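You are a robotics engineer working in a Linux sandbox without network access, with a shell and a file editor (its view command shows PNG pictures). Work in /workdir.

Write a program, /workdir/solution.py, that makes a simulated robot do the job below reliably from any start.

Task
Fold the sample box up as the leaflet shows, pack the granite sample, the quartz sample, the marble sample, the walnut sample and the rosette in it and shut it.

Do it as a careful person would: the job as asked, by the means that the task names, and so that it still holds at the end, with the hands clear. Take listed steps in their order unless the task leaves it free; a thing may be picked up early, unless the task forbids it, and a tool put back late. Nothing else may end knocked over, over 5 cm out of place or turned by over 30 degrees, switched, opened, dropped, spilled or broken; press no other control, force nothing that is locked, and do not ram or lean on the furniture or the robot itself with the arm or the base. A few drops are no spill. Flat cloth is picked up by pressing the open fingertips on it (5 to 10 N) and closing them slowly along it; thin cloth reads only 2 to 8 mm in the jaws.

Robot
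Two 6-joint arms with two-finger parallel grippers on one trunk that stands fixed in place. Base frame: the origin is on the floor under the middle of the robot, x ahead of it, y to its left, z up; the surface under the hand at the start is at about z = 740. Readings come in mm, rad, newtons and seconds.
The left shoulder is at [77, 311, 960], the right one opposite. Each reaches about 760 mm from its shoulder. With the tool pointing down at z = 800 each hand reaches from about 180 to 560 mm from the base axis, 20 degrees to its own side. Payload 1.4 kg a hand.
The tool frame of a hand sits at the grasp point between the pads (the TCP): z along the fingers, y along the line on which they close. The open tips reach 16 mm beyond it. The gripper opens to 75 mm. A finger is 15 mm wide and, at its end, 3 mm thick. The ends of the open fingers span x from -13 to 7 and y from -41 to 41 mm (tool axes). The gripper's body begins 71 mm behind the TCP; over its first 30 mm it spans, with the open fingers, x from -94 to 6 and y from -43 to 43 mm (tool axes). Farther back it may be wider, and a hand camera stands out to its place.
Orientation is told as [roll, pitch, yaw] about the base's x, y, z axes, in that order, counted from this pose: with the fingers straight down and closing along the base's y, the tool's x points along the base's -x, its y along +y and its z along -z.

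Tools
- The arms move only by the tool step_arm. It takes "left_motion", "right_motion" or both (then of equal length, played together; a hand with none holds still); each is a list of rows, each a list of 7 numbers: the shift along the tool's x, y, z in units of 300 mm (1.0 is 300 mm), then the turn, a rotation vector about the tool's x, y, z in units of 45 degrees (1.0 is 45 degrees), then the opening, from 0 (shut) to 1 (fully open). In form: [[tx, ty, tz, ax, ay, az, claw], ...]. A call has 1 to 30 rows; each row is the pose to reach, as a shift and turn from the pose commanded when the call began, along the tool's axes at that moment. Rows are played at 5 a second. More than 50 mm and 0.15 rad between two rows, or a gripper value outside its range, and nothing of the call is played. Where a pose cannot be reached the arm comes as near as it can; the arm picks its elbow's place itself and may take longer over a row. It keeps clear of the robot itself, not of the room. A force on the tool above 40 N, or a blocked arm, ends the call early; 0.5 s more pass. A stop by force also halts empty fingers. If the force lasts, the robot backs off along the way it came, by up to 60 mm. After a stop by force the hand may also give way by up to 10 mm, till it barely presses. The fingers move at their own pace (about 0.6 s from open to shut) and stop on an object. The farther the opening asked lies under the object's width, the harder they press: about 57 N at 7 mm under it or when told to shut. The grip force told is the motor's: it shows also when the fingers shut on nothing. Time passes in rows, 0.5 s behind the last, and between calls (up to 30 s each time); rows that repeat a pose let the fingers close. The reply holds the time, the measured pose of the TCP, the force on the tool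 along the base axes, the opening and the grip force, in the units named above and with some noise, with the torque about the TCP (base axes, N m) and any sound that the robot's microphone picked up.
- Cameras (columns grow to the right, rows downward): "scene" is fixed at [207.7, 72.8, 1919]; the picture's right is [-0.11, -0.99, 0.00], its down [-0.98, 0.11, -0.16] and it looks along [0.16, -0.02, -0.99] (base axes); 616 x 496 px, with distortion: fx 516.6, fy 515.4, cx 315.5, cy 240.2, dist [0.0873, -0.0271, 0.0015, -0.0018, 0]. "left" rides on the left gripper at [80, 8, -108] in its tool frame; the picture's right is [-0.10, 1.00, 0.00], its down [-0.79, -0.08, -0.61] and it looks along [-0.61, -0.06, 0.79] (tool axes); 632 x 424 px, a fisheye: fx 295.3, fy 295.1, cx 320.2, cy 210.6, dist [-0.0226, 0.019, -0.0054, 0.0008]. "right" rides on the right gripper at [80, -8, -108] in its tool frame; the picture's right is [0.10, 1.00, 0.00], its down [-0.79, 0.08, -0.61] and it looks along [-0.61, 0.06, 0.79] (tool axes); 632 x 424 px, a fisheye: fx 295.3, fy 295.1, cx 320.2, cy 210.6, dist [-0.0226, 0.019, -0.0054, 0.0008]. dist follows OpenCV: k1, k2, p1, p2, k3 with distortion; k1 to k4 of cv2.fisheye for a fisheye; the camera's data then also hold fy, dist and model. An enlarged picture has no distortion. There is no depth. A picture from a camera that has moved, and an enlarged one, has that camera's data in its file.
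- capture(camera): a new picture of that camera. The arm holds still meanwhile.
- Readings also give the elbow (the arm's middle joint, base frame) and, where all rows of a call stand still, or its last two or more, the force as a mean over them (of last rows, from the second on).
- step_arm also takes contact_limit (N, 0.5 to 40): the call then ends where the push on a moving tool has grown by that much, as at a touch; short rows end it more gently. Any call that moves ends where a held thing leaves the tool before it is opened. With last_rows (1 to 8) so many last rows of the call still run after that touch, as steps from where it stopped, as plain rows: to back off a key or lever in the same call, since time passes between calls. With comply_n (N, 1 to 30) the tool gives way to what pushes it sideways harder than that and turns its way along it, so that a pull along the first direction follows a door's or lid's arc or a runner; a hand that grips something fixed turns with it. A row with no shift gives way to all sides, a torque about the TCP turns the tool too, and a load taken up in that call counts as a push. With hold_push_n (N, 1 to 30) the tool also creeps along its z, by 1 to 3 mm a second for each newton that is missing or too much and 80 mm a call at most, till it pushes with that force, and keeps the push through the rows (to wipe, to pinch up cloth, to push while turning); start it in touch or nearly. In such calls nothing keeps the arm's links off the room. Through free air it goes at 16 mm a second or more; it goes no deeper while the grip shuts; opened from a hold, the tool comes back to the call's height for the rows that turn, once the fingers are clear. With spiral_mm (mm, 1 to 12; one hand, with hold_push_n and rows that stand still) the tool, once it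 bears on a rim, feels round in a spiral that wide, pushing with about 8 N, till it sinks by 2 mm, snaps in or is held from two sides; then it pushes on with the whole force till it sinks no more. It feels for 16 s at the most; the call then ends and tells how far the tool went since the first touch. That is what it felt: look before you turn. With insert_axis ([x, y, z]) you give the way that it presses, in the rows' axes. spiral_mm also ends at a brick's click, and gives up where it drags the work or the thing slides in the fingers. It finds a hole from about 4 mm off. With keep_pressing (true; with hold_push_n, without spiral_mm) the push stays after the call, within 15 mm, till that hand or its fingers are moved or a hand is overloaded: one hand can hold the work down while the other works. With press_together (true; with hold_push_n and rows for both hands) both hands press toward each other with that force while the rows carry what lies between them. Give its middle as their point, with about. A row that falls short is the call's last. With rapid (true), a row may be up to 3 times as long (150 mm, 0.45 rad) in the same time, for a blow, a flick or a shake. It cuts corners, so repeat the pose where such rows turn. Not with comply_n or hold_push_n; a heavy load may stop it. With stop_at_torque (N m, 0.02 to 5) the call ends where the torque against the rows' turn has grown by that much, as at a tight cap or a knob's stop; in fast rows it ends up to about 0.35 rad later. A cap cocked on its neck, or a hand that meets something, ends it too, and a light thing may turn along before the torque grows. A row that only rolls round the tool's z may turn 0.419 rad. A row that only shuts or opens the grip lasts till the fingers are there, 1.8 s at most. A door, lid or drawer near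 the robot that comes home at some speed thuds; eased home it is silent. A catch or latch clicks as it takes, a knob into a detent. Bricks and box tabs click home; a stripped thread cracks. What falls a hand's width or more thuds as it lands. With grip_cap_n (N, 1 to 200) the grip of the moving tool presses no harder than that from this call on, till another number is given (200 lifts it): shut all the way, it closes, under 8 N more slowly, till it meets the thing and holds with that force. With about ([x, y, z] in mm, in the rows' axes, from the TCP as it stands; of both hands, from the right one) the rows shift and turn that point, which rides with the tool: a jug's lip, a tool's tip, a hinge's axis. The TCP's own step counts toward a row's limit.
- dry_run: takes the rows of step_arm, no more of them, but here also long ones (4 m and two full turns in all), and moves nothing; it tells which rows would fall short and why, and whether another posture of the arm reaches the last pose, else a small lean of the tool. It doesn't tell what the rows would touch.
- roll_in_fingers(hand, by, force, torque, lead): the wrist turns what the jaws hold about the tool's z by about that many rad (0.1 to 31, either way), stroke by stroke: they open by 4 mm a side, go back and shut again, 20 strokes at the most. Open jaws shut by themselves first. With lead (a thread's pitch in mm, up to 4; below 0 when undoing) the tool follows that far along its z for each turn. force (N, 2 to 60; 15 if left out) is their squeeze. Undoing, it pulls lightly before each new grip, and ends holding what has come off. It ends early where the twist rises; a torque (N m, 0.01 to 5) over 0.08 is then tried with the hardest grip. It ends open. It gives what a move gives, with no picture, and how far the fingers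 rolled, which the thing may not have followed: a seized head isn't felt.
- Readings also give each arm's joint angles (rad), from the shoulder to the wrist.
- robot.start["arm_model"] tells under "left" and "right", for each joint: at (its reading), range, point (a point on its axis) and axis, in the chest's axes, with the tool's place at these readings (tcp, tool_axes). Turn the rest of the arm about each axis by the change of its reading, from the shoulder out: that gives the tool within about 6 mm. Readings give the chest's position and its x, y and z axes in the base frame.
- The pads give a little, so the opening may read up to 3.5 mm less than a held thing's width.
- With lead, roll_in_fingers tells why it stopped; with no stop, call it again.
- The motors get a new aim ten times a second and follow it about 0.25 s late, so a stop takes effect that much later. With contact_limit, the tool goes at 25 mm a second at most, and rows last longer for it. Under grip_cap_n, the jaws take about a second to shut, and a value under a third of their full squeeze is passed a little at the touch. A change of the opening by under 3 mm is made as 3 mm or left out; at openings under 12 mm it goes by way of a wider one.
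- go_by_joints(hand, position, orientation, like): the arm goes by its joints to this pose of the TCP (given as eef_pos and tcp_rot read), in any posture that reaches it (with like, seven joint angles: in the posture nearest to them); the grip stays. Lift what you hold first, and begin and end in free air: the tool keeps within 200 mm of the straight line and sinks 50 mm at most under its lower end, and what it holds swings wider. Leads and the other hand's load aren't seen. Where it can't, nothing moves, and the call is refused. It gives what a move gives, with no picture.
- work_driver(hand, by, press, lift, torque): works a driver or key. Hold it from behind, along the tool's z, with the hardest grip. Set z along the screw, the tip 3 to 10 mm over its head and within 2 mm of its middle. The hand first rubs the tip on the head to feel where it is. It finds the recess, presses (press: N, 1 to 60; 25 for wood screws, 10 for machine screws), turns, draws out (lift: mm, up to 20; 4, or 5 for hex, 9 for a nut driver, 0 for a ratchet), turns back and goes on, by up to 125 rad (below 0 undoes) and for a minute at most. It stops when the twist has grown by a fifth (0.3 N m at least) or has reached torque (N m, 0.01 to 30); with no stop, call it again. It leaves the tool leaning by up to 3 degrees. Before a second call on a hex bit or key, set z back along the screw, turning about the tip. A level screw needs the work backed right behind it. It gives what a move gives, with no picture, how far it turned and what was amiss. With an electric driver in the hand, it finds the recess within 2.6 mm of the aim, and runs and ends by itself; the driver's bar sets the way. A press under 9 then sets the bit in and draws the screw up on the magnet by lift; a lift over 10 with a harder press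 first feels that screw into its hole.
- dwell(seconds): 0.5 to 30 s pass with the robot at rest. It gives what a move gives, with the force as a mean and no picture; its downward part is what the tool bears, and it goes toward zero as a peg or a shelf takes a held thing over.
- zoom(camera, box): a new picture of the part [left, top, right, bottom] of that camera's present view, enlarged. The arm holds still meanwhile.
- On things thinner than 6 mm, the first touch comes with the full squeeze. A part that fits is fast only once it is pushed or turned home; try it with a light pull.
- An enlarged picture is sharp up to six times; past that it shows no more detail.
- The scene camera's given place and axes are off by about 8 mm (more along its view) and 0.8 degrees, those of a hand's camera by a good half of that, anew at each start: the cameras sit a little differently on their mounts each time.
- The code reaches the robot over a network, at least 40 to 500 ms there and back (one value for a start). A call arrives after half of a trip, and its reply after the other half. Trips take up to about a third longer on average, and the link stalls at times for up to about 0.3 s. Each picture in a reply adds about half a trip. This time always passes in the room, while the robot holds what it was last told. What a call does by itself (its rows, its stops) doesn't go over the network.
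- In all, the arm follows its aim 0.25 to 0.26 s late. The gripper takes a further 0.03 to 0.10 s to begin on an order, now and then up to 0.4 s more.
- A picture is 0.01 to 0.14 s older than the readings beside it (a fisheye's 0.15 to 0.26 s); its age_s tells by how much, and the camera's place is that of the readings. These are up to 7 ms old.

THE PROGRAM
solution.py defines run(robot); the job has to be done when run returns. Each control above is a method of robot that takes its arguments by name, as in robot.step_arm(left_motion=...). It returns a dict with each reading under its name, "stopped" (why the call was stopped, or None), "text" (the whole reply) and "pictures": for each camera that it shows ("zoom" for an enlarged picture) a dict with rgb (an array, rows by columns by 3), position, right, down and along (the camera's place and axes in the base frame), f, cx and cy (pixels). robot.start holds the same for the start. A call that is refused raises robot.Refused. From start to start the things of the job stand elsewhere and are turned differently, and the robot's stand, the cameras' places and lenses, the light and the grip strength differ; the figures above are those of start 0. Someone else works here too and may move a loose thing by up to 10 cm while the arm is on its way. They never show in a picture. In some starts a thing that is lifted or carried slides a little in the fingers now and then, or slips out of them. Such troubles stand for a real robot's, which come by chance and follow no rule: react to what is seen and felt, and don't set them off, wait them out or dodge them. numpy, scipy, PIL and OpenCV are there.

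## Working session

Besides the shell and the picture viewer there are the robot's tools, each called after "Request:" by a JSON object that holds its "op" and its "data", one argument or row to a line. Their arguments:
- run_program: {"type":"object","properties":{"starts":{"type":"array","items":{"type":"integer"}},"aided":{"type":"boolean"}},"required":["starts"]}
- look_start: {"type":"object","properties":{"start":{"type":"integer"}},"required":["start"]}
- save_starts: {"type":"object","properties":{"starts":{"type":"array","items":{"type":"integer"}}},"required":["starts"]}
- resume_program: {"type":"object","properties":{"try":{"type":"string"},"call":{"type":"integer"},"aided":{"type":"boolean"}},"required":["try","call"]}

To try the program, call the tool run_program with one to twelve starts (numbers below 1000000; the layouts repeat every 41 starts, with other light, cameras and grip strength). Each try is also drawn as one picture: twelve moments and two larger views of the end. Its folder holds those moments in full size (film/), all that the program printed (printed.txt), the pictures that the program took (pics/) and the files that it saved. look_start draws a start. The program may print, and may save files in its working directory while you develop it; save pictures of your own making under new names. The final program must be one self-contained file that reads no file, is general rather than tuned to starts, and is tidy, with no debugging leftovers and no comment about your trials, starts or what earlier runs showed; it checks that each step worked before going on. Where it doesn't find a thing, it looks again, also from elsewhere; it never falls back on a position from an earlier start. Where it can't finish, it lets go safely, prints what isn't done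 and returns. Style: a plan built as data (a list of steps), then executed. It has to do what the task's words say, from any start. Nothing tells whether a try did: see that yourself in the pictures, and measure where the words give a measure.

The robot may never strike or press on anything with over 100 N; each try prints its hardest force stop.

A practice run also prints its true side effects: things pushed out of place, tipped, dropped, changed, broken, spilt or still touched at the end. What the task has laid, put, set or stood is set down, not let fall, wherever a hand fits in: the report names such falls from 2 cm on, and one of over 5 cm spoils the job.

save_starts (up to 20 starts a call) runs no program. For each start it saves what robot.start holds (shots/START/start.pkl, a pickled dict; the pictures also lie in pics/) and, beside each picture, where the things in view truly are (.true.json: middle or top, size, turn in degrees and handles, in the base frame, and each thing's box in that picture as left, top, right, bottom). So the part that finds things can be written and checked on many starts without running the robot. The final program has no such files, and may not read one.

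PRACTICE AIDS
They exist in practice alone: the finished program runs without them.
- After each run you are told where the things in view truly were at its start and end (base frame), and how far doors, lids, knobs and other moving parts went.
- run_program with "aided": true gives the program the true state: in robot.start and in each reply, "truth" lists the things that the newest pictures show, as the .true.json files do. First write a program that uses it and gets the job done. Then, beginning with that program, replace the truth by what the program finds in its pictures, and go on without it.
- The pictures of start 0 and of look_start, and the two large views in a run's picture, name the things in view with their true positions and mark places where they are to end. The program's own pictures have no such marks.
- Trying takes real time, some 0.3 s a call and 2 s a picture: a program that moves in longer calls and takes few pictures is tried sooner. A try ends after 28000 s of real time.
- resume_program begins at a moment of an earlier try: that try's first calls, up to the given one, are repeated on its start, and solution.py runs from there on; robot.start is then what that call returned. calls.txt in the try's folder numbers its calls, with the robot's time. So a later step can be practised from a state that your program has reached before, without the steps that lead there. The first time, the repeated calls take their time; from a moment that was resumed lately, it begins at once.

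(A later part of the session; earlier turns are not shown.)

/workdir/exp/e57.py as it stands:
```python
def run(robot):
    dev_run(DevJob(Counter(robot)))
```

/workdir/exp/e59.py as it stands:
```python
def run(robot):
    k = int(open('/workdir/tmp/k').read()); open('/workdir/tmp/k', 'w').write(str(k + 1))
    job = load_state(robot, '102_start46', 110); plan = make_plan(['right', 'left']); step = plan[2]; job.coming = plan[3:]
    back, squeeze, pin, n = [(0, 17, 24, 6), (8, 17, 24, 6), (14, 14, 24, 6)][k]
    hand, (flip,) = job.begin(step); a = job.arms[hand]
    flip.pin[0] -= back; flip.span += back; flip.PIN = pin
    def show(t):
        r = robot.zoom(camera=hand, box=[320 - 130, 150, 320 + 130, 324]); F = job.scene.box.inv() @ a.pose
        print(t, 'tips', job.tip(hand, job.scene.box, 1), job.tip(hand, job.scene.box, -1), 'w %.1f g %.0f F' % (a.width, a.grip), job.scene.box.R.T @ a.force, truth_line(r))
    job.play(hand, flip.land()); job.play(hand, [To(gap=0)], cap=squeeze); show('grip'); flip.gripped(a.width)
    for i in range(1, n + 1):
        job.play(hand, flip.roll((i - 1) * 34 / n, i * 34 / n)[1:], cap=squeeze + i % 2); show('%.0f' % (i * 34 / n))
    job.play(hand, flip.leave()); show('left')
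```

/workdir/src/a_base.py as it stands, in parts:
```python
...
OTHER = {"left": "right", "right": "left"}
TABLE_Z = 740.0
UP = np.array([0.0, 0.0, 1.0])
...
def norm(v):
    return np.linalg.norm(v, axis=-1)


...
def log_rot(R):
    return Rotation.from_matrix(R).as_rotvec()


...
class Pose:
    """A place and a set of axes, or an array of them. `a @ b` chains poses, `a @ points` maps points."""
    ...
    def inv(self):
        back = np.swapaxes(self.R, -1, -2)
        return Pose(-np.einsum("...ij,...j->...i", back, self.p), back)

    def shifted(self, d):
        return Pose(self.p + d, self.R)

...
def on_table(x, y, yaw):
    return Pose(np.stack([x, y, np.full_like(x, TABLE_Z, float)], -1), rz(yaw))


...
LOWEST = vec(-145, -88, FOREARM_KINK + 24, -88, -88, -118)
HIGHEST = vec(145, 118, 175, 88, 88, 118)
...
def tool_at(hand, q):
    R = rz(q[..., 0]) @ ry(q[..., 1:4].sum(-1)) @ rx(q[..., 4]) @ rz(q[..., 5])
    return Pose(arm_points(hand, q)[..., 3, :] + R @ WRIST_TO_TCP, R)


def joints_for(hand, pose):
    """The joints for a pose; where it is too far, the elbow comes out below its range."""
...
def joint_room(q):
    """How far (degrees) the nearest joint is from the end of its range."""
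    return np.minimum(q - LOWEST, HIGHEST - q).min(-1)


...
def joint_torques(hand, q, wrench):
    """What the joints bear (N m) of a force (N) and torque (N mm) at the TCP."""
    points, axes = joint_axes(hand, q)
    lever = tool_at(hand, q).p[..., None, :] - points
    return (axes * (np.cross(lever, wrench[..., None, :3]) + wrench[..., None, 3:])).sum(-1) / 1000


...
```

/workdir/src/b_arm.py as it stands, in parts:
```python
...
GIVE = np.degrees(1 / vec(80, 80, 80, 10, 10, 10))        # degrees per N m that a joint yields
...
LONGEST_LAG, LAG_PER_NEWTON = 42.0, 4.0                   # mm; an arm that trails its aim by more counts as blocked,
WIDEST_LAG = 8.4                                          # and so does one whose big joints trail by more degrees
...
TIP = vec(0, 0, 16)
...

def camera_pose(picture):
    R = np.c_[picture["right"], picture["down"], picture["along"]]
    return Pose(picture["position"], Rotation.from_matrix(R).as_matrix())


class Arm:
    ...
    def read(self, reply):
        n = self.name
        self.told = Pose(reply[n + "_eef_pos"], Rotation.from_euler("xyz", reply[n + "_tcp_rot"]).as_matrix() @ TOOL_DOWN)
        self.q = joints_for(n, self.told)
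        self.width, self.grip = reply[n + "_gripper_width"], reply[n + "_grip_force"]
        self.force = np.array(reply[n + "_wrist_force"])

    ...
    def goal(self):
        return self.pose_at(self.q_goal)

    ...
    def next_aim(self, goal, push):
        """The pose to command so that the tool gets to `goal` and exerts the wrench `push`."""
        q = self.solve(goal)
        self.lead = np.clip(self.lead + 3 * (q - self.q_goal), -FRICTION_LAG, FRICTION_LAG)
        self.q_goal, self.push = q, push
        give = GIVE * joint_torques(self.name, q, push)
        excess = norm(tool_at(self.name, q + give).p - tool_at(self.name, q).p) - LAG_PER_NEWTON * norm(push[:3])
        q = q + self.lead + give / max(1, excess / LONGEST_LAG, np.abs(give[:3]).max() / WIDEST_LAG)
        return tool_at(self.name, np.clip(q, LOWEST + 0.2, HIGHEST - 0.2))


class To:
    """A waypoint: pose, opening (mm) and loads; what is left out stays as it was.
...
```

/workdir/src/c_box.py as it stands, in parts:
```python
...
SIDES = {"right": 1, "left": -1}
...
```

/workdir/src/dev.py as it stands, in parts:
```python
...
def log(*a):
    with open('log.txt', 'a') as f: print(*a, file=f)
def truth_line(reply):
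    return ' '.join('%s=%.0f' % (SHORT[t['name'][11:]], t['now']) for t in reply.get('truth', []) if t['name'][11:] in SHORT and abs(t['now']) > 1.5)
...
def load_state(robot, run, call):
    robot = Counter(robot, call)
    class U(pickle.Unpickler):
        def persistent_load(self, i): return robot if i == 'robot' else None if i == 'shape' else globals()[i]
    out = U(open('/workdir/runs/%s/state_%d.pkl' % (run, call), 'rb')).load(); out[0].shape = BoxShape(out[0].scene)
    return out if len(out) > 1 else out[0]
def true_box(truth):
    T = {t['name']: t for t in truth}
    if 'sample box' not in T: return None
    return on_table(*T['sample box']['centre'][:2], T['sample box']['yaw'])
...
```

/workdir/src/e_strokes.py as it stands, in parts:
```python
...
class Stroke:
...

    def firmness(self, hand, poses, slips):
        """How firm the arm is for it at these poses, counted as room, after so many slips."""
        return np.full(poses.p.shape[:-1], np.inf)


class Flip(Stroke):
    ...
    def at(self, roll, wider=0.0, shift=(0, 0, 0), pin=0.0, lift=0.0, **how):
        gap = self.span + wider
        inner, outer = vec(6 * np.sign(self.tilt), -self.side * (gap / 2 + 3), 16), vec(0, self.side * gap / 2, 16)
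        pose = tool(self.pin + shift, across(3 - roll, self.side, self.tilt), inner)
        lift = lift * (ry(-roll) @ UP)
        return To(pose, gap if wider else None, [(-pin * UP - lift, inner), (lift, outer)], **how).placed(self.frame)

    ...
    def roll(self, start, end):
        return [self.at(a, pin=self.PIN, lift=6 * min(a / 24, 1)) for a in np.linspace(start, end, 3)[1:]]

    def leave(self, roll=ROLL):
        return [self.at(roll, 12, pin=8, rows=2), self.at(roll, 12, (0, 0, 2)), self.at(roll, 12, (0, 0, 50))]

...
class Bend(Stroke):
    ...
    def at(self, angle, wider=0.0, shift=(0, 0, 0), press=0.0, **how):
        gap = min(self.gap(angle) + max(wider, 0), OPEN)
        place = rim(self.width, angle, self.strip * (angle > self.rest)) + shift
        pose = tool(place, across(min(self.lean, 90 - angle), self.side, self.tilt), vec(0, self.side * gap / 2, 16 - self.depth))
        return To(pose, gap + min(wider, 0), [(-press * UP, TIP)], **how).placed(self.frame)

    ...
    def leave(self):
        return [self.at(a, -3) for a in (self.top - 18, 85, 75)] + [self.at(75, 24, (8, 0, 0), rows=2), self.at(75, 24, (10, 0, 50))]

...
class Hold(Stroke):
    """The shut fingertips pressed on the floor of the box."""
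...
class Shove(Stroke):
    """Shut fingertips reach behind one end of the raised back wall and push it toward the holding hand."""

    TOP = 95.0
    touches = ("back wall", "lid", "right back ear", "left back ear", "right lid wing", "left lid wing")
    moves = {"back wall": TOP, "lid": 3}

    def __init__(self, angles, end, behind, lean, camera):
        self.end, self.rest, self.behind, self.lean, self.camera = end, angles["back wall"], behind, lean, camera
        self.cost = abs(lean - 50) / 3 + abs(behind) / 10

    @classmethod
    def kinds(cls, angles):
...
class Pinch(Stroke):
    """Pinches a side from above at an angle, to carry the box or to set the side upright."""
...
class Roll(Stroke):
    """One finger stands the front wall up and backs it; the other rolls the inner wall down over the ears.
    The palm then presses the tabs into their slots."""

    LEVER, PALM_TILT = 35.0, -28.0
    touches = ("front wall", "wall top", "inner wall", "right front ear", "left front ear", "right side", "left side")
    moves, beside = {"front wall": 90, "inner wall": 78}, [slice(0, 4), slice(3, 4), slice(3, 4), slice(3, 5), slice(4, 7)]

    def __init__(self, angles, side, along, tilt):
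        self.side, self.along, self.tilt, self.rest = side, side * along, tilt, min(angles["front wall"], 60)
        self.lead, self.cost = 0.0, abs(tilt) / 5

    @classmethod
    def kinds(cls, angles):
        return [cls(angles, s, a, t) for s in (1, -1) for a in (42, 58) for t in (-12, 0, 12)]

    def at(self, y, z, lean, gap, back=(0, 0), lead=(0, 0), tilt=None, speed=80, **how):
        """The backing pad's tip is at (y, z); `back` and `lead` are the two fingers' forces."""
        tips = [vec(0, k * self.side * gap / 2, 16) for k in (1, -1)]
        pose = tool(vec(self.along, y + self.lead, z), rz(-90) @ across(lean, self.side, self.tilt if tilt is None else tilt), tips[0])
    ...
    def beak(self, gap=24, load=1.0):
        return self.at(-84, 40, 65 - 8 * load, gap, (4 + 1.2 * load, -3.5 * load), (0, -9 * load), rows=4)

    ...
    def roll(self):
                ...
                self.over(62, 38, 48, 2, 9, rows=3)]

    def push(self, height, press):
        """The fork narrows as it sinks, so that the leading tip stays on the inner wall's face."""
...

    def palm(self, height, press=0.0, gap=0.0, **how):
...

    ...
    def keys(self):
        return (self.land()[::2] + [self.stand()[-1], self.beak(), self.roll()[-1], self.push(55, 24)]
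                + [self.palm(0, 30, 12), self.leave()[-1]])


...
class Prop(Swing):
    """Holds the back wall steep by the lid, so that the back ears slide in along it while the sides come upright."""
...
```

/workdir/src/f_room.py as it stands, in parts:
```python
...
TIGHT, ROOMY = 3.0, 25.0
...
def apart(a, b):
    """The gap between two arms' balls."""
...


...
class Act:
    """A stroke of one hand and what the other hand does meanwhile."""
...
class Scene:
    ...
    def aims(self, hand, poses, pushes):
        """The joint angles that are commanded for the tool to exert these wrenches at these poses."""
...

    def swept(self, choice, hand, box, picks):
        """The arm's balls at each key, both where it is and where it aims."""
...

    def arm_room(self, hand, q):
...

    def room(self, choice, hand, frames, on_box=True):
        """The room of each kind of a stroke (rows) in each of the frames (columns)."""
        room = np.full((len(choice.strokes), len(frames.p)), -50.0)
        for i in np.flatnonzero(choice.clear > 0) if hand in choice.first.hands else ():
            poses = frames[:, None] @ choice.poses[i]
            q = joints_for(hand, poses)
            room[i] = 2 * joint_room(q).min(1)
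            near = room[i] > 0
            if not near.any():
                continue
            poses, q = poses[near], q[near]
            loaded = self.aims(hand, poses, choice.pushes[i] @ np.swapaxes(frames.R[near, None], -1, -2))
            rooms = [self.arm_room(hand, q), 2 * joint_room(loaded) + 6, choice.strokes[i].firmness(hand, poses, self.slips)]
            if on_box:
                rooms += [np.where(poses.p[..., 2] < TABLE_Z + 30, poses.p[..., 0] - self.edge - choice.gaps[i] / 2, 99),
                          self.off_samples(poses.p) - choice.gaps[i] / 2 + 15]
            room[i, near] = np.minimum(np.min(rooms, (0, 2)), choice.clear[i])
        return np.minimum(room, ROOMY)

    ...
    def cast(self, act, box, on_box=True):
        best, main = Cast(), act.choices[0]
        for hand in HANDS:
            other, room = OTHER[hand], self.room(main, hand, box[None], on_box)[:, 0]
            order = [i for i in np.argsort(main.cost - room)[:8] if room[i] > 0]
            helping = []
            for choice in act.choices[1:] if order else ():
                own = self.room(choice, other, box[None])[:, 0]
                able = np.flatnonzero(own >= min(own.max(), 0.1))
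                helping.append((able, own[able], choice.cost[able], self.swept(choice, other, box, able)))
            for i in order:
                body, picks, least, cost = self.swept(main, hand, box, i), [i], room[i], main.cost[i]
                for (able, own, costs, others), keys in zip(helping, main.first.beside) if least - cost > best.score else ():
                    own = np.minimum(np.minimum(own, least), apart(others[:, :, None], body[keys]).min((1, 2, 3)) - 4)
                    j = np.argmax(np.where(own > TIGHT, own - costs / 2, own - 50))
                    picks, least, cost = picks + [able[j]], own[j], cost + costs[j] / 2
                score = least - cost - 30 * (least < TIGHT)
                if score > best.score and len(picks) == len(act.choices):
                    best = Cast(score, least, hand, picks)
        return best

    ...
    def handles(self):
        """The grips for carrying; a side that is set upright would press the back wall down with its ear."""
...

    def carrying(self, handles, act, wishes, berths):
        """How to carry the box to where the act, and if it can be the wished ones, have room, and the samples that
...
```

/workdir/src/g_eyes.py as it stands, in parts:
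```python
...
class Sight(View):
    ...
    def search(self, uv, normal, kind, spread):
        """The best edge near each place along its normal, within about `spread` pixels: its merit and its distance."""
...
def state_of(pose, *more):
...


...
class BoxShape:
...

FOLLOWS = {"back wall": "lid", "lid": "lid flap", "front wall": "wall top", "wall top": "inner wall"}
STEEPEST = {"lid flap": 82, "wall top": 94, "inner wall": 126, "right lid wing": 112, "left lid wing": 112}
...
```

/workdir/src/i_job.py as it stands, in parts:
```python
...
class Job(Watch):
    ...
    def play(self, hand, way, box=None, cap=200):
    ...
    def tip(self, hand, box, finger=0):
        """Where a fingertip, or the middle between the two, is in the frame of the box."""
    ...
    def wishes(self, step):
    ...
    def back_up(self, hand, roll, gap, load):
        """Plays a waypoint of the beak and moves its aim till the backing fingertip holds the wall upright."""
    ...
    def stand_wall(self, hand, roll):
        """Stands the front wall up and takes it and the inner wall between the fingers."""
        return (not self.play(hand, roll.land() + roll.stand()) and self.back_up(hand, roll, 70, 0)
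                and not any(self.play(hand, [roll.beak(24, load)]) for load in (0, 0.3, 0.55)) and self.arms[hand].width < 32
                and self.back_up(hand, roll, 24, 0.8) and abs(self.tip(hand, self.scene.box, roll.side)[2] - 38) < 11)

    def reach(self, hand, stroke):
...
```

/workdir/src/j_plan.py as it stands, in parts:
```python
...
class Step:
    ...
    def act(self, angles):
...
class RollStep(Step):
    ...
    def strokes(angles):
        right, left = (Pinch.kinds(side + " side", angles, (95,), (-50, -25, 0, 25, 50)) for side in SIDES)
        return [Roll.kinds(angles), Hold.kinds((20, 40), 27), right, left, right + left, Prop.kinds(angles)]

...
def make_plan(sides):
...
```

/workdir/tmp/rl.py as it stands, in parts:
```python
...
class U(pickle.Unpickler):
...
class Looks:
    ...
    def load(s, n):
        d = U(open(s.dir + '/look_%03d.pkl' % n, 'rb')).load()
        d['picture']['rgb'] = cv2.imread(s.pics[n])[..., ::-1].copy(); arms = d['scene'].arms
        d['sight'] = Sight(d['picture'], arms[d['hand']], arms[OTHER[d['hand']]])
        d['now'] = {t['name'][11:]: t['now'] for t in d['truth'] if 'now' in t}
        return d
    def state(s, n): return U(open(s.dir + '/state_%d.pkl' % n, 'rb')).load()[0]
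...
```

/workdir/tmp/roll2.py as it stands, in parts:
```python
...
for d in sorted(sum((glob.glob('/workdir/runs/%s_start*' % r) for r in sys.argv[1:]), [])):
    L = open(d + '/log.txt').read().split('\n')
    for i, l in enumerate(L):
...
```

```bash
cd /workdir && cat > tmp/bw.py <<'E'
import sys; sys.path.insert(0,'/workdir/tmp')
from rl import *
import re
for run in sys.argv[1:]:
    L = Looks(run); txt = open(L.dir + '/log.txt').read()
    marks = {int(m[2]): int(m[1]) for m in list(re.finditer(r'\[(\d+) .*\] step (\d+)', txt))[::-1]}
    if 20 not in marks: continue
    out, last = [], None
    for n in L.calls:
        if n < marks[18] or n > marks.get(25, 9999): continue
        d = U(open(L.dir + '/look_%03d.pkl' % n, 'rb')).load(); T = {t['name'][11:]: t['now'] for t in d['truth'] if 'now' in t}
        st = max(k for k, v in marks.items() if v < n) if n > marks[18] else 18
        out.append((st, n, T.get('back wall'), T.get('right back ear'), T.get('left back ear')))
    s = run[4:].replace('start', '') + ':'
    for st in range(19, 25):
        rows = [r for r in out if r[0] == st]
        f = lambda k: (lambda v: '%.0f' % v[-1] if v else '-')([r[k] for r in rows if r[k] is not None])
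        s += '  s%d BW %s ears %s/%s' % (st, f(2), f(3), f(4)) if st != 19 else ' ears %s/%s' % (f(3), f(4))
    print(s)
    if len(sys.argv) == 2: print([(n, b) for _, n, b, _, _ in out if b is not None])
E
python3 tmp/bw.py 109_start67; python3 tmp/bw.py $(ls runs | grep '^10[29]_'); sed -n '/step 18 /,/step 23/p' runs/109_start67/log.txt | grep -v glance | cut -c1-150
```

```text
67: ears 73/74  s20 BW 31 ears 73/74  s21 BW 35 ears 73/74  s22 BW 38 ears 73/74  s23 BW 39 ears 64/65  s24 BW 9 ears 69/65
[(380, 0.0), (382, 0.0), (388, 0.0), (398, 0.0), (400, 0.0), (406, 0.0), (409, 0.0), (423, -0.0), (426, -0.0), (432, 0.0), (441, 31.1), (443, 31.1), (448, 30.2), (465, 35.1), (479, 35.0), (490, 40.5), (496, 38.4), (498, 38.4), (503, 38.4), (511, 38.3), (514, 38.3), (519, 39.8), (522, 39.8), (528, 38.6), (530, 38.6), (536, 38.6), (592, 8.4), (599, 8.4), (604, 9.0)]
45: ears 74/74  s20 BW 30 ears 74/74  s21 BW 44 ears 74/74  s22 BW 41 ears 74/74  s23 BW 41 ears 85/74  s24 BW 40 ears 85/85
47: ears 74/74  s20 BW 32 ears 74/74  s21 BW 42 ears 74/74  s22 BW 38 ears 74/73  s23 BW 35 ears 85/85  s24 BW 37 ears 84/84
48: ears 74/74  s20 BW 31 ears 74/74  s21 BW 42 ears 74/74  s22 BW 37 ears 74/74  s23 BW 35 ears 74/85  s24 BW 40 ears 85/85
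50: ears 74/74  s20 BW 30 ears 74/74  s21 BW 41 ears 74/74  s22 BW 40 ears 74/74  s23 BW 39 ears 74/85  s24 BW 39 ears 85/85
52: ears 74/74  s20 BW 33 ears 74/74  s21 BW 42 ears 74/74  s22 BW 39 ears 74/74  s23 BW 40 ears 74/85  s24 BW 40 ears 85/85
64: ears 74/74  s20 BW 31 ears 74/74  s21 BW 42 ears 74/74  s22 BW 38 ears 74/74  s23 BW 39 ears 85/85  s24 BW 40 ears 85/85
84: ears 74/74  s20 BW 32 ears 74/74  s21 BW 40 ears 74/74  s22 BW 37 ears 74/74  s23 BW 36 ears 84/84  s24 BW 36 ears 84/84
46: ears 74/74  s20 BW 32 ears 74/74  s21 BW 42 ears 74/74  s22 BW 41 ears 74/74  s23 BW 37 ears 85/74  s24 BW 41 ears 85/85
51: ears 74/73  s20 BW 33 ears 74/73  s21 BW 40 ears 74/73  s22 BW 40 ears 73/73  s23 BW 36 ears 84/84  s24 BW 38 ears 84/84
53: ears 74/74  s20 BW 32 ears 74/74  s21 BW 40 ears 74/74  s22 BW 38 ears 74/73  s23 BW 38 ears 74/85  s24 BW 38 ears 84/84
54: ears 74/74  s20 BW 30 ears 74/74  s21 BW 42 ears 74/74  s22 BW 40 ears 74/74  s23 BW 35 ears 84/73  s24 BW 38 ears 84/84
55: ears 74/74  s20 BW 32 ears 74/74  s21 BW 41 ears 74/74  s22 BW 39 ears 74/74  s23 BW 36 ears 74/74  s24 BW - ears -/-
56: ears 73/73  s20 BW 31 ears 73/73  s21 BW 43 ears 73/73  s22 BW 41 ears 73/73  s23 BW 39 ears 85/73  s24 BW 38 ears 84/84
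57: ears 74/74  s20 BW 25 ears 74/74  s21 BW 41 ears 73/74  s22 BW 41 ears 74/74  s23 BW 40 ears 85/74  s24 BW 39 ears 85/85
58: ears 74/74  s20 BW 34 ears 74/74  s21 BW 41 ears 74/74  s22 BW 38 ears 74/74  s23 BW 35 ears 85/85  s24 BW 38 ears 84/84
62: ears 73/74  s20 BW 30 ears 73/74  s21 BW 41 ears 73/74  s22 BW 38 ears 73/73  s23 BW 39 ears 85/73  s24 BW 38 ears 85/85
63: ears 74/71  s20 BW 31 ears 74/71  s21 BW 42 ears 74/71  s22 BW 40 ears 74/71  s23 BW 37 ears 84/71  s24 BW 36 ears 84/84
67: ears 73/74  s20 BW 31 ears 73/74  s21 BW 35 ears 73/74  s22 BW 38 ears 73/74  s23 BW 39 ears 64/65  s24 BW 9 ears 69/65
74: ears 74/74  s20 BW 31 ears 74/74  s21 BW 43 ears 74/74  s22 BW 41 ears 74/74  s23 BW 42 ears 73/85  s24 BW 41 ears 85/85
[380 t=-1 cpu=202] step 18 fold the left back ear in
  begin r Twist(side=-1,tilt=0,end=-1,rest=72,star=0,top=127) Hold(pres=18)
  #398 inspect x1 box [398.  29. 152.] err -1,1/-0.2 LBE=74(74)
[398 t=-1 cpu=206] step 19 fold the right back ear in
  carry r Pinch 78 [398.  29. 152.] -> [ 398. -216. -178.]
  #406 inspect x1 box [ 397. -217. -178.] err -2,-0/-0.1
  begin r Twist(side=-1,tilt=0,end=1,rest=70,star=0,top=127) Hold(pres=18)
  #423 inspect x1 box [ 394. -221. -177.] err 1,5/0.3 RBE=73(73)
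[423 t=-1 cpu=238] step 20 lift the back wall
  begin r Heave(sign=-1,came=-1,tilt=20,slan=98,rest=93,back=0,lid=-1) Hold(pres=18)
  #441 inspect x1 box [ 395. -218. -176.] err 0,4/0.5 BW=29(31)
[441 t=-1 cpu=241] step 21 fold the back wall up
  carry r Pinch 66 [ 395. -218. -176.] -> [ 395. -323. -161.]
  #448 inspect x1 box [ 394. -325. -161.] err 0,5/0.3
  begin r Shove(end=1,rest=29,behi=15,lean=50,came=-90) Hold(pres=28)
  #465 inspect x1 box [ 395. -324. -162.] err -1,4/0.1 BW=35(35)
[465 t=-1 cpu=251] step 21 fold the back wall up (try 2)
  #479 inspect x1 box [ 394. -326. -162.] err -0,6/0.1
  begin r Shove(end=1,rest=35,behi=15,lean=50,came=-90) Hold(pres=28)
  #488 inspect x1 box [ 395. -328. -162.] err 3,5/-0.0 BW=41
[488 t=-1 cpu=257] step 22 fold the front wall up
  carry r Pinch 65 [ 395. -328. -162.] -> [ 395.  -13. -162.]
  #496 inspect x1 box [ 396.  -12. -162.] err -1,-2/0.6 RS=59(66!)
  begin l Raise(side=1,tilt=0,star=2,rest=64) Hold(pres=18)
  #511 inspect x1 box [ 397.  -11. -162.] err -2,-1/0.8 FW=31(32) IW=57(54)
[511 t=-1 cpu=284] step 23 roll the inner wall in
```

```bash
cd /workdir
python3 - <<'E'
import re
def sub(f, a, b, n=1):
    s = open(f).read(); assert s.count(a) >= 1, (f, a); open(f, 'w').write(s.replace(a, b) if n == 0 else s.replace(a, b, n))
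sub('src/b_arm.py', '''def camera_pose(picture):''', '''def yielding(hand, q, push):
    """How far the joints give under a wrench, and the share of it that the arm exerts without counting as blocked."""
    give = GIVE * joint_torques(hand, q, push)
    excess = norm(tool_at(hand, q + give).p - tool_at(hand, q).p) - LAG_PER_NEWTON * norm(push[..., :3])
    return give, 1 / np.maximum(np.maximum(excess / LONGEST_LAG, np.abs(give[..., :3]).max(-1) / WIDEST_LAG), 1)


def camera_pose(picture):''')
sub('src/b_arm.py', '''        give = GIVE * joint_torques(self.name, q, push)
        excess = norm(tool_at(self.name, q + give).p - tool_at(self.name, q).p) - LAG_PER_NEWTON * norm(push[:3])
        q = q + self.lead + give / max(1, excess / LONGEST_LAG, np.abs(give[:3]).max() / WIDEST_LAG)
        return tool_at(self.name, np.clip(q, LOWEST + 0.2, HIGHEST - 0.2))''', '''        give, share = yielding(self.name, q, push)
        return tool_at(self.name, np.clip(q + self.lead + share * give, LOWEST + 0.2, HIGHEST - 0.2))''')
sub('src/e_strokes.py', '''    def firmness(self, hand, poses, slips):
        """How firm the arm is for it at these poses, counted as room, after so many slips."""''', '''    def firmness(self, hand, poses, pushes, slips):
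        """How firm the arm is for it at these poses and wrenches, counted as room, after so many slips."""''')
sub('src/e_strokes.py', '''    def firmness(self, hand, poses, slips):
        """The grip''', '''    def firmness(self, hand, poses, pushes, slips):
        """The grip''')
sub('src/e_strokes.py', '''    LEVER, PALM_TILT = 35.0, -28.0
''', '''    LEVER, PALM_TILT, SHARES = 35.0, -28.0, (0.55, 0.87)
''')
sub('src/e_strokes.py', '''        return [cls(angles, s, a, t) for s in (1, -1) for a in (42, 58) for t in (-12, 0, 12)]
''', '''        return [cls(angles, s, a, t) for s in (1, -1) for a in (42, 58) for t in (-12, 0, 12)]

    def firmness(self, hand, poses, pushes, slips):
        return np.interp(yielding(hand, joints_for(hand, poses), pushes)[1], self.SHARES, (4, 22))
''')
sub('src/e_strokes.py', '''self.roll()[-1], self.push(55, 24)]
                + [self.palm(0, 30, 12), self.leave()[-1]])
''', '''self.roll()[-1], self.push(55, 30)]
                + [self.palm(0, 30, 12), self.leave()[-1]])


class Press(Roll):
    """The palm alone, on a wall whose tabs are not yet home."""

    SHARES, moves = (0.75, 0.95), {}

    @classmethod
    def kinds(cls, angles):
        return [cls(angles, s, a, 0) for s in (1, -1) for a in (42, 58)]

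    def land(self):
        return self.leave()[-2::-1]

    def keys(self):
        return [self.palm(45, gap=70), self.palm(0, 30, 12), self.leave()[-1]]
''')
sub('src/f_room.py', '''            loaded = self.aims(hand, poses, choice.pushes[i] @ np.swapaxes(frames.R[near, None], -1, -2))
            rooms = [self.arm_room(hand, q), 2 * joint_room(loaded) + 6, choice.strokes[i].firmness(hand, poses, self.slips)]''',
'''            pushes = (choice.pushes[i] @ np.swapaxes(frames.R[near, None], -1, -2)).reshape(q.shape)
            rooms = [self.arm_room(hand, q), 2 * joint_room(self.aims(hand, poses, pushes)) + 6,
                     choice.strokes[i].firmness(hand, poses, pushes, self.slips)]''')
sub('src/j_plan.py', 'angles, (95,), (-50', 'angles, (86,), (-50')
E
./mk.sh exp/e57.py; cat tmp/t2.py | head -40
```

```text
from rl import *
import json, pickle
def scene_of(n):
    start = pickle.load(open('/workdir/shots/%d/start.pkl' % n, 'rb')); T = {}
    for f in glob.glob('/workdir/shots/%d/pics/*.true.json' % n):
        d = json.load(open(f)); d = d if isinstance(d, list) else next(v for v in d.values() if isinstance(v, list))
        T.update({t['name']: t for t in d})
    return start, T
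if __name__ == '__main__':
    start, T = scene_of(0)
    for k, t in T.items():
        if not k.startswith('sample box,') and 'now' not in t: print(str(t)[:160])
```

```bash
cd /workdir && nproc && cat > tmp/rp.py <<'E'
from rl import *
import re, time
from multiprocessing import Pool
def one(run):
    txt = open('/workdir/runs/%s/log.txt' % run).read(); m = re.search(r'\[(\d+) .*\] step 23 ', txt)
    if not m: return run + ' -'
    job = Looks(run).state(int(m[1])); sc = job.scene; plan = make_plan(['right', 'left']); step = plan[23]; job.coming = plan[24:]
    t = time.time(); act = step.act(sc.angles); c0 = sc.cast(act, sc.box)
    legs = sc.carrying(sc.handles(), act, job.wishes(step), {}); end = legs[-1][2][-1] if legs else sc.box; c = sc.cast(act, end)
    if not c.hand: return run + ' NONE'
    ch = act.choices[0]; r = ch.strokes[c.picks[0]]; poses = end @ ch.poses[c.picks[0]]
    share = yielding(c.hand, joints_for(c.hand, poses), (ch.pushes[c.picks[0]] @ end.R.T).reshape(-1, 6))[1]
    return '%s here %.0f/%.0f legs %d end %s %s side %d along %d tilt %d score %.0f room %.0f share %s %.0fs' % (run, c0.score, c0.room, len(legs or ()), state_of(end)[:3].round(), c.hand[0], r.side, r.along, r.tilt, c.score, c.room, share[-3:-1].round(2).tolist(), time.time() - t)
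with Pool(4) as p: print(*p.map(one, sorted(os.path.basename(d) for d in glob.glob('/workdir/runs/10[29]_*'))), sep='\n')
E
cd tmp && OMP_NUM_THREADS=1 python3 rp.py
```

```text
2multiprocessing.pool.RemoteTraceback: 
"""
Traceback (most recent call last):
  File "/workdir/tmp/rp.py", line 8, in one
    t = time.time(); act = step.act(sc.angles); c0 = sc.cast(act, sc.box)
                                                     ~~~~~~~^^^^^^^^^^^^^
  File "/workdir/solution.py", line 1427, in cast
    other, room = OTHER[hand], self.room(main, hand, box[None], on_box)[:, 0]
                               ~~~~~~~~~^^^^^^^^^^^^^^^^^^^^^^^^^^^^^^^
  File "/workdir/solution.py", line 1412, in room
    choice.strokes[i].firmness(hand, poses, pushes, self.slips)]
                                                    ^^^^^^^^^^
AttributeError: 'Scene' object has no attribute 'slips'. Did you mean: 'grips'?
"""

The above exception was the direct cause of the following exception:

Traceback (most recent call last):
  File "/workdir/tmp/rp.py", line 14, in <module>
    with Pool(4) as p: print(*p.map(one, sorted(os.path.basename(d) for d in glob.glob('/workdir/runs/10[29]_*'))), sep='\n')
                              ~~~~~^^^^^^^^^^^^^^^^^^^^^^^^^^^^^^^^^^^^^^^^^^^^^^^^^^^^^^^^^^^^^^^^^^^^^^^^^^^^^^^
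AttributeError: 'Scene' object has no attribute 'slips'
```

```bash
cd /workdir/tmp && sed -i 's/sc = job.scene; plan/sc = job.scene; sc.slips = 0; plan/; s/Pool(4)/Pool(2)/' rp.py && OMP_NUM_THREADS=1 python3 rp.py
```

```text
102_start45 here -99/-99 legs 2 end [ 395. -170. -162.] l side -1 along -42 tilt 0 score -1 room 4 share [0.45, 0.84] 23s
102_start46 -
102_start47 here -99/-99 legs 1 end [ 387. -129. -153.] l side -1 along -58 tilt 12 score 0 room 8 share [0.61, 0.9] 27s
102_start48 here -99/-99 legs 2 end [371. -32.  23.] r side -1 along -58 tilt 12 score -7 room 8 share [1.0, 0.92] 34s
102_start50 here -99/-99 legs 2 end [ 407.  -56. -176.] l side 1 along 58 tilt 0 score -6 room 6 share [1.0, 0.85] 36s
102_start51 -
102_start52 here -99/-99 legs 2 end [362. -56.  21.] r side -1 along -58 tilt 12 score -14 room 4 share [1.0, 0.97] 55s
102_start64 here -99/-99 legs 2 end [ 387. -178. -155.] l side -1 along -58 tilt 0 score -1 room 4 share [0.51, 0.82] 13s
102_start74 -
102_start84 here -99/-99 legs 1 end [ 407. -164. -148.] l side -1 along -42 tilt 12 score -0 room 7 share [0.6, 0.81] 28s
109_start46 here -99/-99 legs 2 end [ 386.  -45. -168.] l side 1 along 42 tilt 0 score -4 room 5 share [1.0, 0.9] 25s
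109_start51 here -99/-99 legs 1 end [ 403. -176. -153.] l side -1 along -58 tilt 0 score -1 room 4 share [0.5, 0.81] 29s
109_start53 here -99/-99 legs 1 end [ 419. -209. -166.] l side -1 along -42 tilt -12 score -3 room 4 share [0.35, 0.77] 17s
109_start54 here -99/-99 legs 2 end [ 399. -166. -159.] l side -1 along -42 tilt 0 score -1 room 4 share [0.48, 0.84] 28s
109_start55 here -97/-50 legs 2 end [ 414. -186. -162.] l side -1 along -42 tilt 0 score -1 room 4 share [0.4, 0.8] 28s
109_start56 here -99/-99 legs 2 end [ 370. -210. -156.] l side -1 along -58 tilt 12 score -3 room 4 share [0.49, 0.79] 12s
109_start57 here -99/-99 legs 1 end [ 404. -185. -147.] l side -1 along -58 tilt 12 score -2 room 5 share [0.58, 0.79] 31s
109_start58 here -99/-99 legs 1 end [ 396. -146. -150.] l side -1 along -58 tilt 12 score 0 room 8 share [0.61, 0.86] 29s
109_start62 here -99/-99 legs 1 end [ 418. -182. -149.] l side -1 along -58 tilt 0 score -1 room 4 share [0.51, 0.78] 44s
109_start63 here -99/-99 legs 1 end [ 421. -196. -161.] l side -1 along -42 tilt 0 score -7 room 4 share [0.4, 0.78] 16s
109_start67 here -99/-99 legs 1 end [ 397. -151. -162.] l side -1 along -42 tilt 0 score -1 room 4 share [0.46, 0.87] 26s
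109_start74 NONE
```

```bash
cd /workdir/tmp && cat > rq.py <<'E'
from rl import *
job = Looks('109_start46').state(439); sc = job.scene; sc.slips = 0; sc.samples = {}; sc.leaflet = None
A = sc.angles; Roll.SHARES = (0, 0.1)
for ang in (95, 86):
    right, left = (Pinch.kinds(side + " side", A, (ang,), (-50, -25, 0, 25, 50)) for side in SIDES)
    act = Act(A, Roll.kinds(A), Hold.kinds((20, 40), 27), right, left, right + left, Prop.kinds(A))
    for pose in ((410, -47, -168), (390, -39, -164), (409, 35, -11), (369, -33, 22), (400, -175, -153)):
        box = on_table(*map(float, pose)); c = sc.cast(act, box)
        if not c.hand: print(ang, pose, 'none'); continue
        main = act.choices[0]; body = sc.swept(main, c.hand, box, c.picks[0]); out = ['main %.0f c%.0f' % (sc.room(main, c.hand, box[None])[c.picks[0], 0], main.cost[c.picks[0]])]
        for ch, j, keys in zip(act.choices[1:], c.picks[1:], Roll.beside):
            own = sc.room(ch, OTHER[c.hand], box[None])[j, 0]; gap = apart(sc.swept(ch, OTHER[c.hand], box, [j])[:, :, None], body[keys]).min() - 4
            out.append('%s %.0f/%.0f c%.0f' % (type(ch.first).__name__, own, gap, ch.cost[j]))
        print(ang, pose, c.hand[0], '%.0f %.0f |' % (c.score, c.room), ' | '.join(out))
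E
python3 rq.py
```

```text
95 (410, -47, -168) l 2 18 | main 21 c2 | Hold 25/26 c1 | Pinch 25/32 c6 | Pinch 25/34 c9 | Pinch 23/18 c9 | Prop 20/77 c2
95 (390, -39, -164) l 5 18 | main 19 c2 | Hold 25/27 c1 | Pinch 24/38 c5 | Pinch 25/28 c9 | Pinch 24/18 c5 | Prop 20/87 c2
95 (409, 35, -11) r 4 18 | main 18 c0 | Hold 25/38 c1 | Pinch 25/47 c9 | Pinch 25/37 c6 | Pinch 25/19 c9 | Prop 18/77 c2
95 (369, -33, 22) r -41 3 | main 10 c2 | Hold 15/40 c1 | Pinch 25/44 c6 | Pinch 9/29 c6 | Pinch 25/15 c6 | Prop 3/54 c4
95 (400, -175, -153) l 8 20 | main 21 c2 | Hold 25/30 c1 | Pinch 25/27 c4 | Pinch 25/20 c5 | Pinch 25/21 c9 | Prop 25/28 c0
86 (410, -47, -168) l -94 -50 | main 15 c0 | Hold 25/40 c1 | Pinch 15/35 c4 | Pinch -50/101 c10 | Pinch 11/22 c9 | Prop 15/55 c4
86 (390, -39, -164) l -90 -45 | main 4 c2 | Hold 25/26 c1 | Pinch 11/33 c3 | Pinch -45/50 c8 | Pinch 16/29 c9 | Prop 13/55 c4
86 (409, 35, -11) r -92 -50 | main 18 c0 | Hold 25/38 c1 | Pinch -50/33 c9 | Pinch 25/34 c5 | Pinch 25/-4 c5 | Prop 8/55 c4
86 (369, -33, 22) r -42 3 | main 10 c2 | Hold 15/40 c1 | Pinch 13/37 c8 | Pinch 10/5 c4 | Pinch 13/7 c8 | Prop 3/54 c4
86 (400, -175, -153) l 12 21 | main 21 c2 | Hold 25/30 c1 | Pinch 25/48 c3 | Pinch 22/34 c5 | Pinch 25/33 c3 | Prop 25/28 c0
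```

```bash
cd /workdir/tmp && cat > rq2.py <<'E'
from rl import *
from multiprocessing import Pool
job = Looks('109_start46').state(439); sc = job.scene; sc.slips = 0; sc.samples = {}; sc.leaflet = None
for a in sc.arms.values(): a.offset = np.zeros(6)
A = sc.angles; Roll.SHARES = (0, 0.1)
def one(ang):
    right, left = (Pinch.kinds(side + " side", A, (ang,), (-50, -25, 0, 25, 50)) for side in SIDES)
    act = Act(A, [r for r in Roll.kinds(A) if r.side == 1], Hold.kinds((20, 40), 27), right, left, right + left, Prop.kinds(A))
    cells = np.array(list(product(range(310, 491, 30), range(-150, 101, 50), range(135, 241, 15))), float); boxes = on_table(*cells.T)
    ok = sc.room(act.choices[0], 'left', boxes).max(0) > 6; out = []
    for cell, box in zip(cells[ok], [boxes[i] for i in np.flatnonzero(ok)]):
        c = sc.cast(act, box)
        if c.hand == 'left' and c.room > 6: out.append((round(c.score), round(c.room), *cell.astype(int).tolist()))
    return ang, ok.sum(), len(out), sorted(out)[::-1][:7]
with Pool(2) as p: print(*p.map(one, (86, 89, 92, 95)), sep='\n')
E
OMP_NUM_THREADS=1 python3 rq2.py
```

```text
(86, np.int64(61), 0, [])
(89, np.int64(61), 1, [(6, 18, 400, -100, 195)])
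(92, np.int64(61), 2, [(5, 18, 400, -100, 195), (2, 15, 400, -50, 195)])
(95, np.int64(61), 2, [(6, 22, 400, -50, 195), (4, 18, 400, -100, 195)])
```

```bash
cd /workdir && python3 - <<'E'
def sub(f, a, b):
    s = open(f).read(); assert s.count(a) == 1, (f, a, s.count(a)); open(f, 'w').write(s.replace(a, b))
sub('src/e_strokes.py', '(0.55, 0.87)', '(0.45, 0.87)')
sub('src/f_room.py', '''                    own = np.minimum(np.minimum(own, least), apart(others[:, :, None], body[keys]).min((1, 2, 3)) - 4)
                    j = np.argmax(np.where(own > TIGHT, own - costs / 2, own - 50))
                    picks, least, cost = picks + [able[j]], own[j], cost + costs[j] / 2''', '''                    own = np.minimum(np.minimum(own, max(least, 15)), apart(others[:, :, None], body[keys]).min((1, 2, 3)) - 4)
                    j = np.argmax(np.where(own > TIGHT, own - costs / 2, own - 50))
                    picks, least, cost = picks + [able[j]], min(least, own[j]), cost + costs[j] / 2''')
sub('src/i_job.py', '''                and not any(self.play(hand, [roll.beak(24, load)]) for load in (0, 0.3, 0.55)) and self.arms[hand].width < 32
                and self.back_up(hand, roll, 24, 0.8) and abs(self.tip(hand, self.scene.box, roll.side)[2] - 38) < 11)''',
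'''                and not self.play(hand, [roll.beak(*how) for how in ((48, 0), (36, 0.25), (24, 0.45), (24, 0.6))])
                and any(self.back_up(hand, roll, 24, load) for load in (0.8, 0.6))
                and self.arms[hand].width < 32 and abs(self.tip(hand, self.scene.box, roll.side)[2] - 38) < 11)''')
E
cat > exp/e61.py <<'E'
def run(robot):
    k = int(open('/workdir/tmp/k').read()); open('/workdir/tmp/k', 'w').write(str(k + 1))
    job = load_state(robot, '109_start67', 511); robot = job.body.robot; robot.n = 536
    class U(pickle.Unpickler):
        def persistent_load(self, i): return robot if i == 'robot' else None if i == 'shape' else globals()[i]
    sc = U(open('/workdir/runs/109_start67/look_536.pkl', 'rb')).load()['scene']
    job.scene, job.arms, job.body.arms, job.shape = sc, sc.arms, sc.arms, BoxShape(sc); A = sc.angles
    sc.box = sc.box @ on_table(-1., 0., .2).shifted(-TABLE_Z * UP)
    hand, helper = 'right', 'left'; roll = Roll(A, -1, 58, 0)
    holder = min(Hold.kinds((20, 40), 27), key=lambda h: norm((sc.box @ h.at(-1).pose).p - sc.arms['left'].goal.p) + 100 * norm(log_rot((sc.box @ h.at(-1).pose).R @ sc.arms['left'].goal.R.T)))
    PA = eval(open('/workdir/tmp/pa').read())
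    first, second = Pinch('right side', A, *PA[0]), Pinch('left side', A, *PA[1])
    def show(t, h=None):
        r = robot.zoom(camera='scene', box=[200, 110, 400, 260]); B = true_box(r['truth']); a = sc.arms[h or helper]
        print(t, job.tip(a.name, sc.box).round(), 'w %.1f' % a.width, B and (sc.box.inv() @ job.fix @ B).p[:2].round(), ' '.join(w for w in truth_line(r).split() if w[:2] not in ('LW', 'RW', 'FL', 'LI')))
    print(job.stand_wall(hand, roll)); show('beak', hand)
    job.play(helper, holder.leave()); sc.angles.update(roll.moves)
    job.reach(helper, first); show('reach')
    for i, to in enumerate(first.land()[:PA[2]]): job.play(helper, [to, To(rows=2)]); show('A%d' % i)
    job.play(helper, first.leave()[4 - PA[2] and 1:]); job.reach(helper, second); show('reach')
    job.play(helper, second.land(10)); show('B'); roll.lead = 0
    job.play(hand, roll.roll()); show('roll', hand); job.play(helper, second.leave()); show('left')
E
./mk.sh exp/e61.py; cat > tmp/x.py <<'E'
from rl import *
L = Looks('109_start67'); sc = U(open(L.dir + '/look_530.pkl', 'rb')).load()['scene']; A = sc.angles; Roll.SHARES = (0, .1)
right, left = (Pinch.kinds(side + " side", A, (95,), (-50, -25, 0, 25, 50)) for side in SIDES)
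K = [Roll.kinds(A), Hold.kinds((20, 40), 27), right, left, right + left, Prop.kinds(A)]; c = sc.cast(Act(A, *K), sc.box)
print(c.hand, c.score, c.room, A['right side'], A['left side'])
for k, i in zip(K, c.picks): s = k[i]; print(type(s).__name__, {a: v for a, v in vars(s).items() if isinstance(v, (int, float, str))}, getattr(s, 'frame', Pose()).p, s.keys()[-1].pose @ TIP)
E
cd tmp; python3 x.py
```

```text
right -9.133337900299367 4.7775728279242315 61.43973529741652 62.15951319216962
Roll {'side': -1, 'along': -58, 'tilt': 0, 'rest': np.float64(30.22547574755603), 'lead': 0.0, 'cost': 0.0} [0. 0. 0.] [-58.  -81.5  96.1]
Hold {'press': 27, 'cost': 1.25} [0. 0. 0.] [ 2.1 14.2  5.7]
Pinch {'side': -1, 'tilt': -15, 'name': 'right side', 'rest': np.float64(61.43973529741652), 'angle': 95, 'cost': np.float64(10.028366421156267)} [ 96.5 -25.    0. ] [ 93.8 -29.1  32.9]
Pinch {'side': 1, 'tilt': 0, 'name': 'left side', 'rest': np.float64(62.15951319216962), 'angle': 95, 'cost': np.float64(4.938394184312131)} [-96.5  25.    0. ] [-93.8  25.   32.4]
Pinch {'side': 1, 'tilt': -15, 'name': 'left side', 'rest': np.float64(62.15951319216962), 'angle': 95, 'cost': np.float64(9.105060850978798)} [-96.5   0.    0. ] [-93.8  -4.1  32.9]
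Prop {'end': -1, 'lean': 35, 'turn': 0, 'camera': -90, 'lever': 50, 'start': np.float64(142.31855955910046), 'cost': 2.5} [0. 0. 0.] [-68.4 110.4  99.4]
```

```bash
cd /workdir && echo 0 > tmp/k; echo "((-25,-1,-15,95),(-50,1,0,95),4)" > tmp/pa
```

```text
(no output)
```

Request:
{"op": "resume_program", "data": {
  "try": "109_start67",
  "call": 536,
  "aided": true
}}

```text
start 67: the program ran to its end; ended at 1334 s after 28 calls; force stops 1, the hardest at 40 N; side effects: sample box inner is still touched; picture: runs/112_start67/film.png
truly, at the start (base frame, mm): sample box middle [293.0, 23.0, 741.0], turned 171.0 degrees; granite sample middle [268.0, 344.0, 750.0], turned 118.0 degrees; sample box inside top [293.0, 21.0, 743.0], turned 171.0 degrees; quartz sample middle [435.0, 282.0, 750.0], turned 124.0 degrees; marble sample middle [286.0, 257.0, 750.0], turned -134.0 degrees; walnut sample middle [375.0, 373.0, 749.0], turned -84.0 degrees; rosette middle [577.0, 145.0, 750.0], turned 22.0 degrees; sample box back wall middle [276.0, -83.0, 741.0], turned to -0.0 degrees (shut 90.0, open 0.0); sample box right side middle [173.0, 42.0, 741.0], turned to 0.0 degrees (shut 90.0, open 0.0); sample box right back ear middle [156.0, -63.0, 741.0], turned to 0.0 degrees (shut 90.0, open 0.0); sample box left side middle [414.0, 4.0, 741.0], turned to 0.0 degrees (shut 90.0, open 0.0); sample box front wall middle [310.0, 129.0, 741.0], turned to -0.0 degrees (shut 90.0, open 0.0); sample box left back ear middle [397.0, -102.0, 741.0], turned to 0.0 degrees (shut 90.0, open 0.0); sample box wall top middle [315.0, 157.0, 741.0], turned to -0.0 degrees (shut 90.0, open 0.0); sample box lid middle [260.0, -184.0, 741.0], turned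 to -0.0 degrees (shut 90.0, open 0.0); sample box right front ear middle [190.0, 148.0, 741.0], turned to -0.0 degrees (shut 90.0, open 0.0)
truly, at the end (base frame, mm): sample box middle [429.0, 63.0, 741.0], turned -11.0 degrees; granite sample middle [268.0, 344.0, 750.0], turned 118.0 degrees; sample box inside top [429.0, 64.0, 743.0], turned -11.0 degrees; quartz sample middle [435.0, 282.0, 750.0], turned 125.0 degrees; marble sample middle [287.0, 258.0, 750.0], turned -130.0 degrees; walnut sample middle [375.0, 373.0, 749.0], turned -84.0 degrees; rosette middle [583.0, 145.0, 750.0], turned 19.0 degrees; sample box left front ear middle [342.0, 1.0, 773.0], turned to 90.1 degrees (shut 90.0, open 0.0); sample box wall top middle [413.0, -17.0, 796.0], turned to 4.5 degrees (shut 90.0, open 0.0); sample box inner wall middle [418.0, 8.0, 802.0], turned to 78.6 degrees (shut 90.0, open 0.0); sample box front wall middle [413.0, -17.0, 767.0], turned to 90.1 degrees (shut 90.0, open 0.0); sample box left back ear middle [372.0, 165.0, 772.0], turned to 68.4 degrees (shut 90.0, open 0.0); sample box left side middle [329.0, 83.0, 767.0], turned to 77.4 degrees (shut 90.0, open 0.0); sample box right front ear middle [488.0, -24.0, 773.0], turned to 98.7 degrees (shut 90.0, open 0.0); sample box back wall middle [450.0, 167.0, 747.0], turned to 11.6 degrees (shut 90.0, open 0.0); sample box left lid wing middle [381.0, 283.0, 787.0], turned to 92.4 degrees (shut 90.0, open 0.0)
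truly, parts that move: sample box back wall turns from 90 (shut) to 0 (open) degrees: -0 at the start, -0.8 to 90.4 on the way, 11.6 at the end; sample box right side turns from 90 (shut) to 0 (open) degrees: 0 at the start, 0 to 121.8 on the way, 83.3 at the end; sample box right back ear turns from 90 (shut) to 0 (open) degrees: 0 at the start, 0 to 125.5 on the way, 76.6 at the end; sample box left side turns from 90 (shut) to 0 (open) degrees: 0 at the start, 0 to 123.2 on the way, 77.4 at the end; sample box front wall turns from 90 (shut) to 0 (open) degrees: -0 at the start, -0.2 to 98.7 on the way, 90.1 at the end; sample box left back ear turns from 90 (shut) to 0 (open) degrees: 0 at the start, 0 to 126.9 on the way, 68.4 at the end; sample box wall top turns from 90 (shut) to 0 (open) degrees: -0 at the start, -0.4 to 10.9 on the way, 4.5 at the end; sample box lid turns from 90 (shut) to 0 (open) degrees: -0 at the start, -2.2 to 0.2 on the way, -0.6 at the end
True
beak [-54. -76.  53.] w 24.4 [ 1. -2.] LFE=113 WT=2 FW=97 IW=59 BW=39 RBE=64 LBE=73 RS=65 LS=65
reach [124. -20.  81.] w 43.6 [ 1. -2.] LFE=113 WT=2 FW=97 IW=60 RS=65 RFE=114 LS=65 RBE=64 LBE=73
A0 [133. -25.  43.] w 43.6 [ 1. -2.] LFE=113 RS=65 WT=2 FW=96 IW=61 RFE=113 LS=65 RBE=64 LBE=73
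A1 [101. -20.  28.] w 6.9 [ 1. -1.] RS=83 LFE=109 WT=5 FW=92 IW=64 RFE=107 RBE=76 LS=66 BW=35
A2 [101. -20.  28.] w 6.9 [1. 0.] RS=83 LFE=110 WT=5 FW=92 IW=67 RFE=102 RBE=77 LS=66 BW=35
A3 [101. -20.  28.] w 6.9 [1. 0.] RS=83 LFE=110 WT=5 FW=91 IW=67 RFE=100 RBE=77 LS=66 BW=35
reach [-119.   57.   83.] w 43.9 [1. 0.] LFE=110 WT=5 FW=91 IW=68 LBE=73 LS=66 RFE=94 BW=35
B [-95.  58.  26.] w 3.0 [4. 1.] LFE=90 LBE=68 WT=5 LS=91 FW=89 IW=83 BW=4 RFE=89
roll [-56. -65.  53.] w 48.8 [4. 1.] LFE=90 LBE=68 WT=4 LS=91 IW=72 FW=91 BW=4 RFE=98
left [-103.   56.   89.] w 44.6 [4. 1.] LFE=90 WT=4 IW=78 FW=90 LBE=68 LS=77 RFE=99 BW=12
```

```bash
cd /workdir; cat runs/112_start67/printed.txt
```

```text
True
beak [-54. -76.  53.] w 24.4 [ 1. -2.] LFE=113 WT=2 FW=97 IW=59 BW=39 RBE=64 LBE=73 RS=65 LS=65
reach [124. -20.  81.] w 43.6 [ 1. -2.] LFE=113 WT=2 FW=97 IW=60 RS=65 RFE=114 LS=65 RBE=64 LBE=73
A0 [133. -25.  43.] w 43.6 [ 1. -2.] LFE=113 RS=65 WT=2 FW=96 IW=61 RFE=113 LS=65 RBE=64 LBE=73
A1 [101. -20.  28.] w 6.9 [ 1. -1.] RS=83 LFE=109 WT=5 FW=92 IW=64 RFE=107 RBE=76 LS=66 BW=35
A2 [101. -20.  28.] w 6.9 [1. 0.] RS=83 LFE=110 WT=5 FW=92 IW=67 RFE=102 RBE=77 LS=66 BW=35
A3 [101. -20.  28.] w 6.9 [1. 0.] RS=83 LFE=110 WT=5 FW=91 IW=67 RFE=100 RBE=77 LS=66 BW=35
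reach [-119.   57.   83.] w 43.9 [1. 0.] LFE=110 WT=5 FW=91 IW=68 LBE=73 LS=66 RFE=94 BW=35
B [-95.  58.  26.] w 3.0 [4. 1.] LFE=90 LBE=68 WT=5 LS=91 FW=89 IW=83 BW=4 RFE=89
roll [-56. -65.  53.] w 48.8 [4. 1.] LFE=90 LBE=68 WT=4 LS=91 IW=72 FW=91 BW=4 RFE=98
left [-103.   56.   89.] w 44.6 [4. 1.] LFE=90 WT=4 IW=78 FW=90 LBE=68 LS=77 RFE=99 BW=12
```

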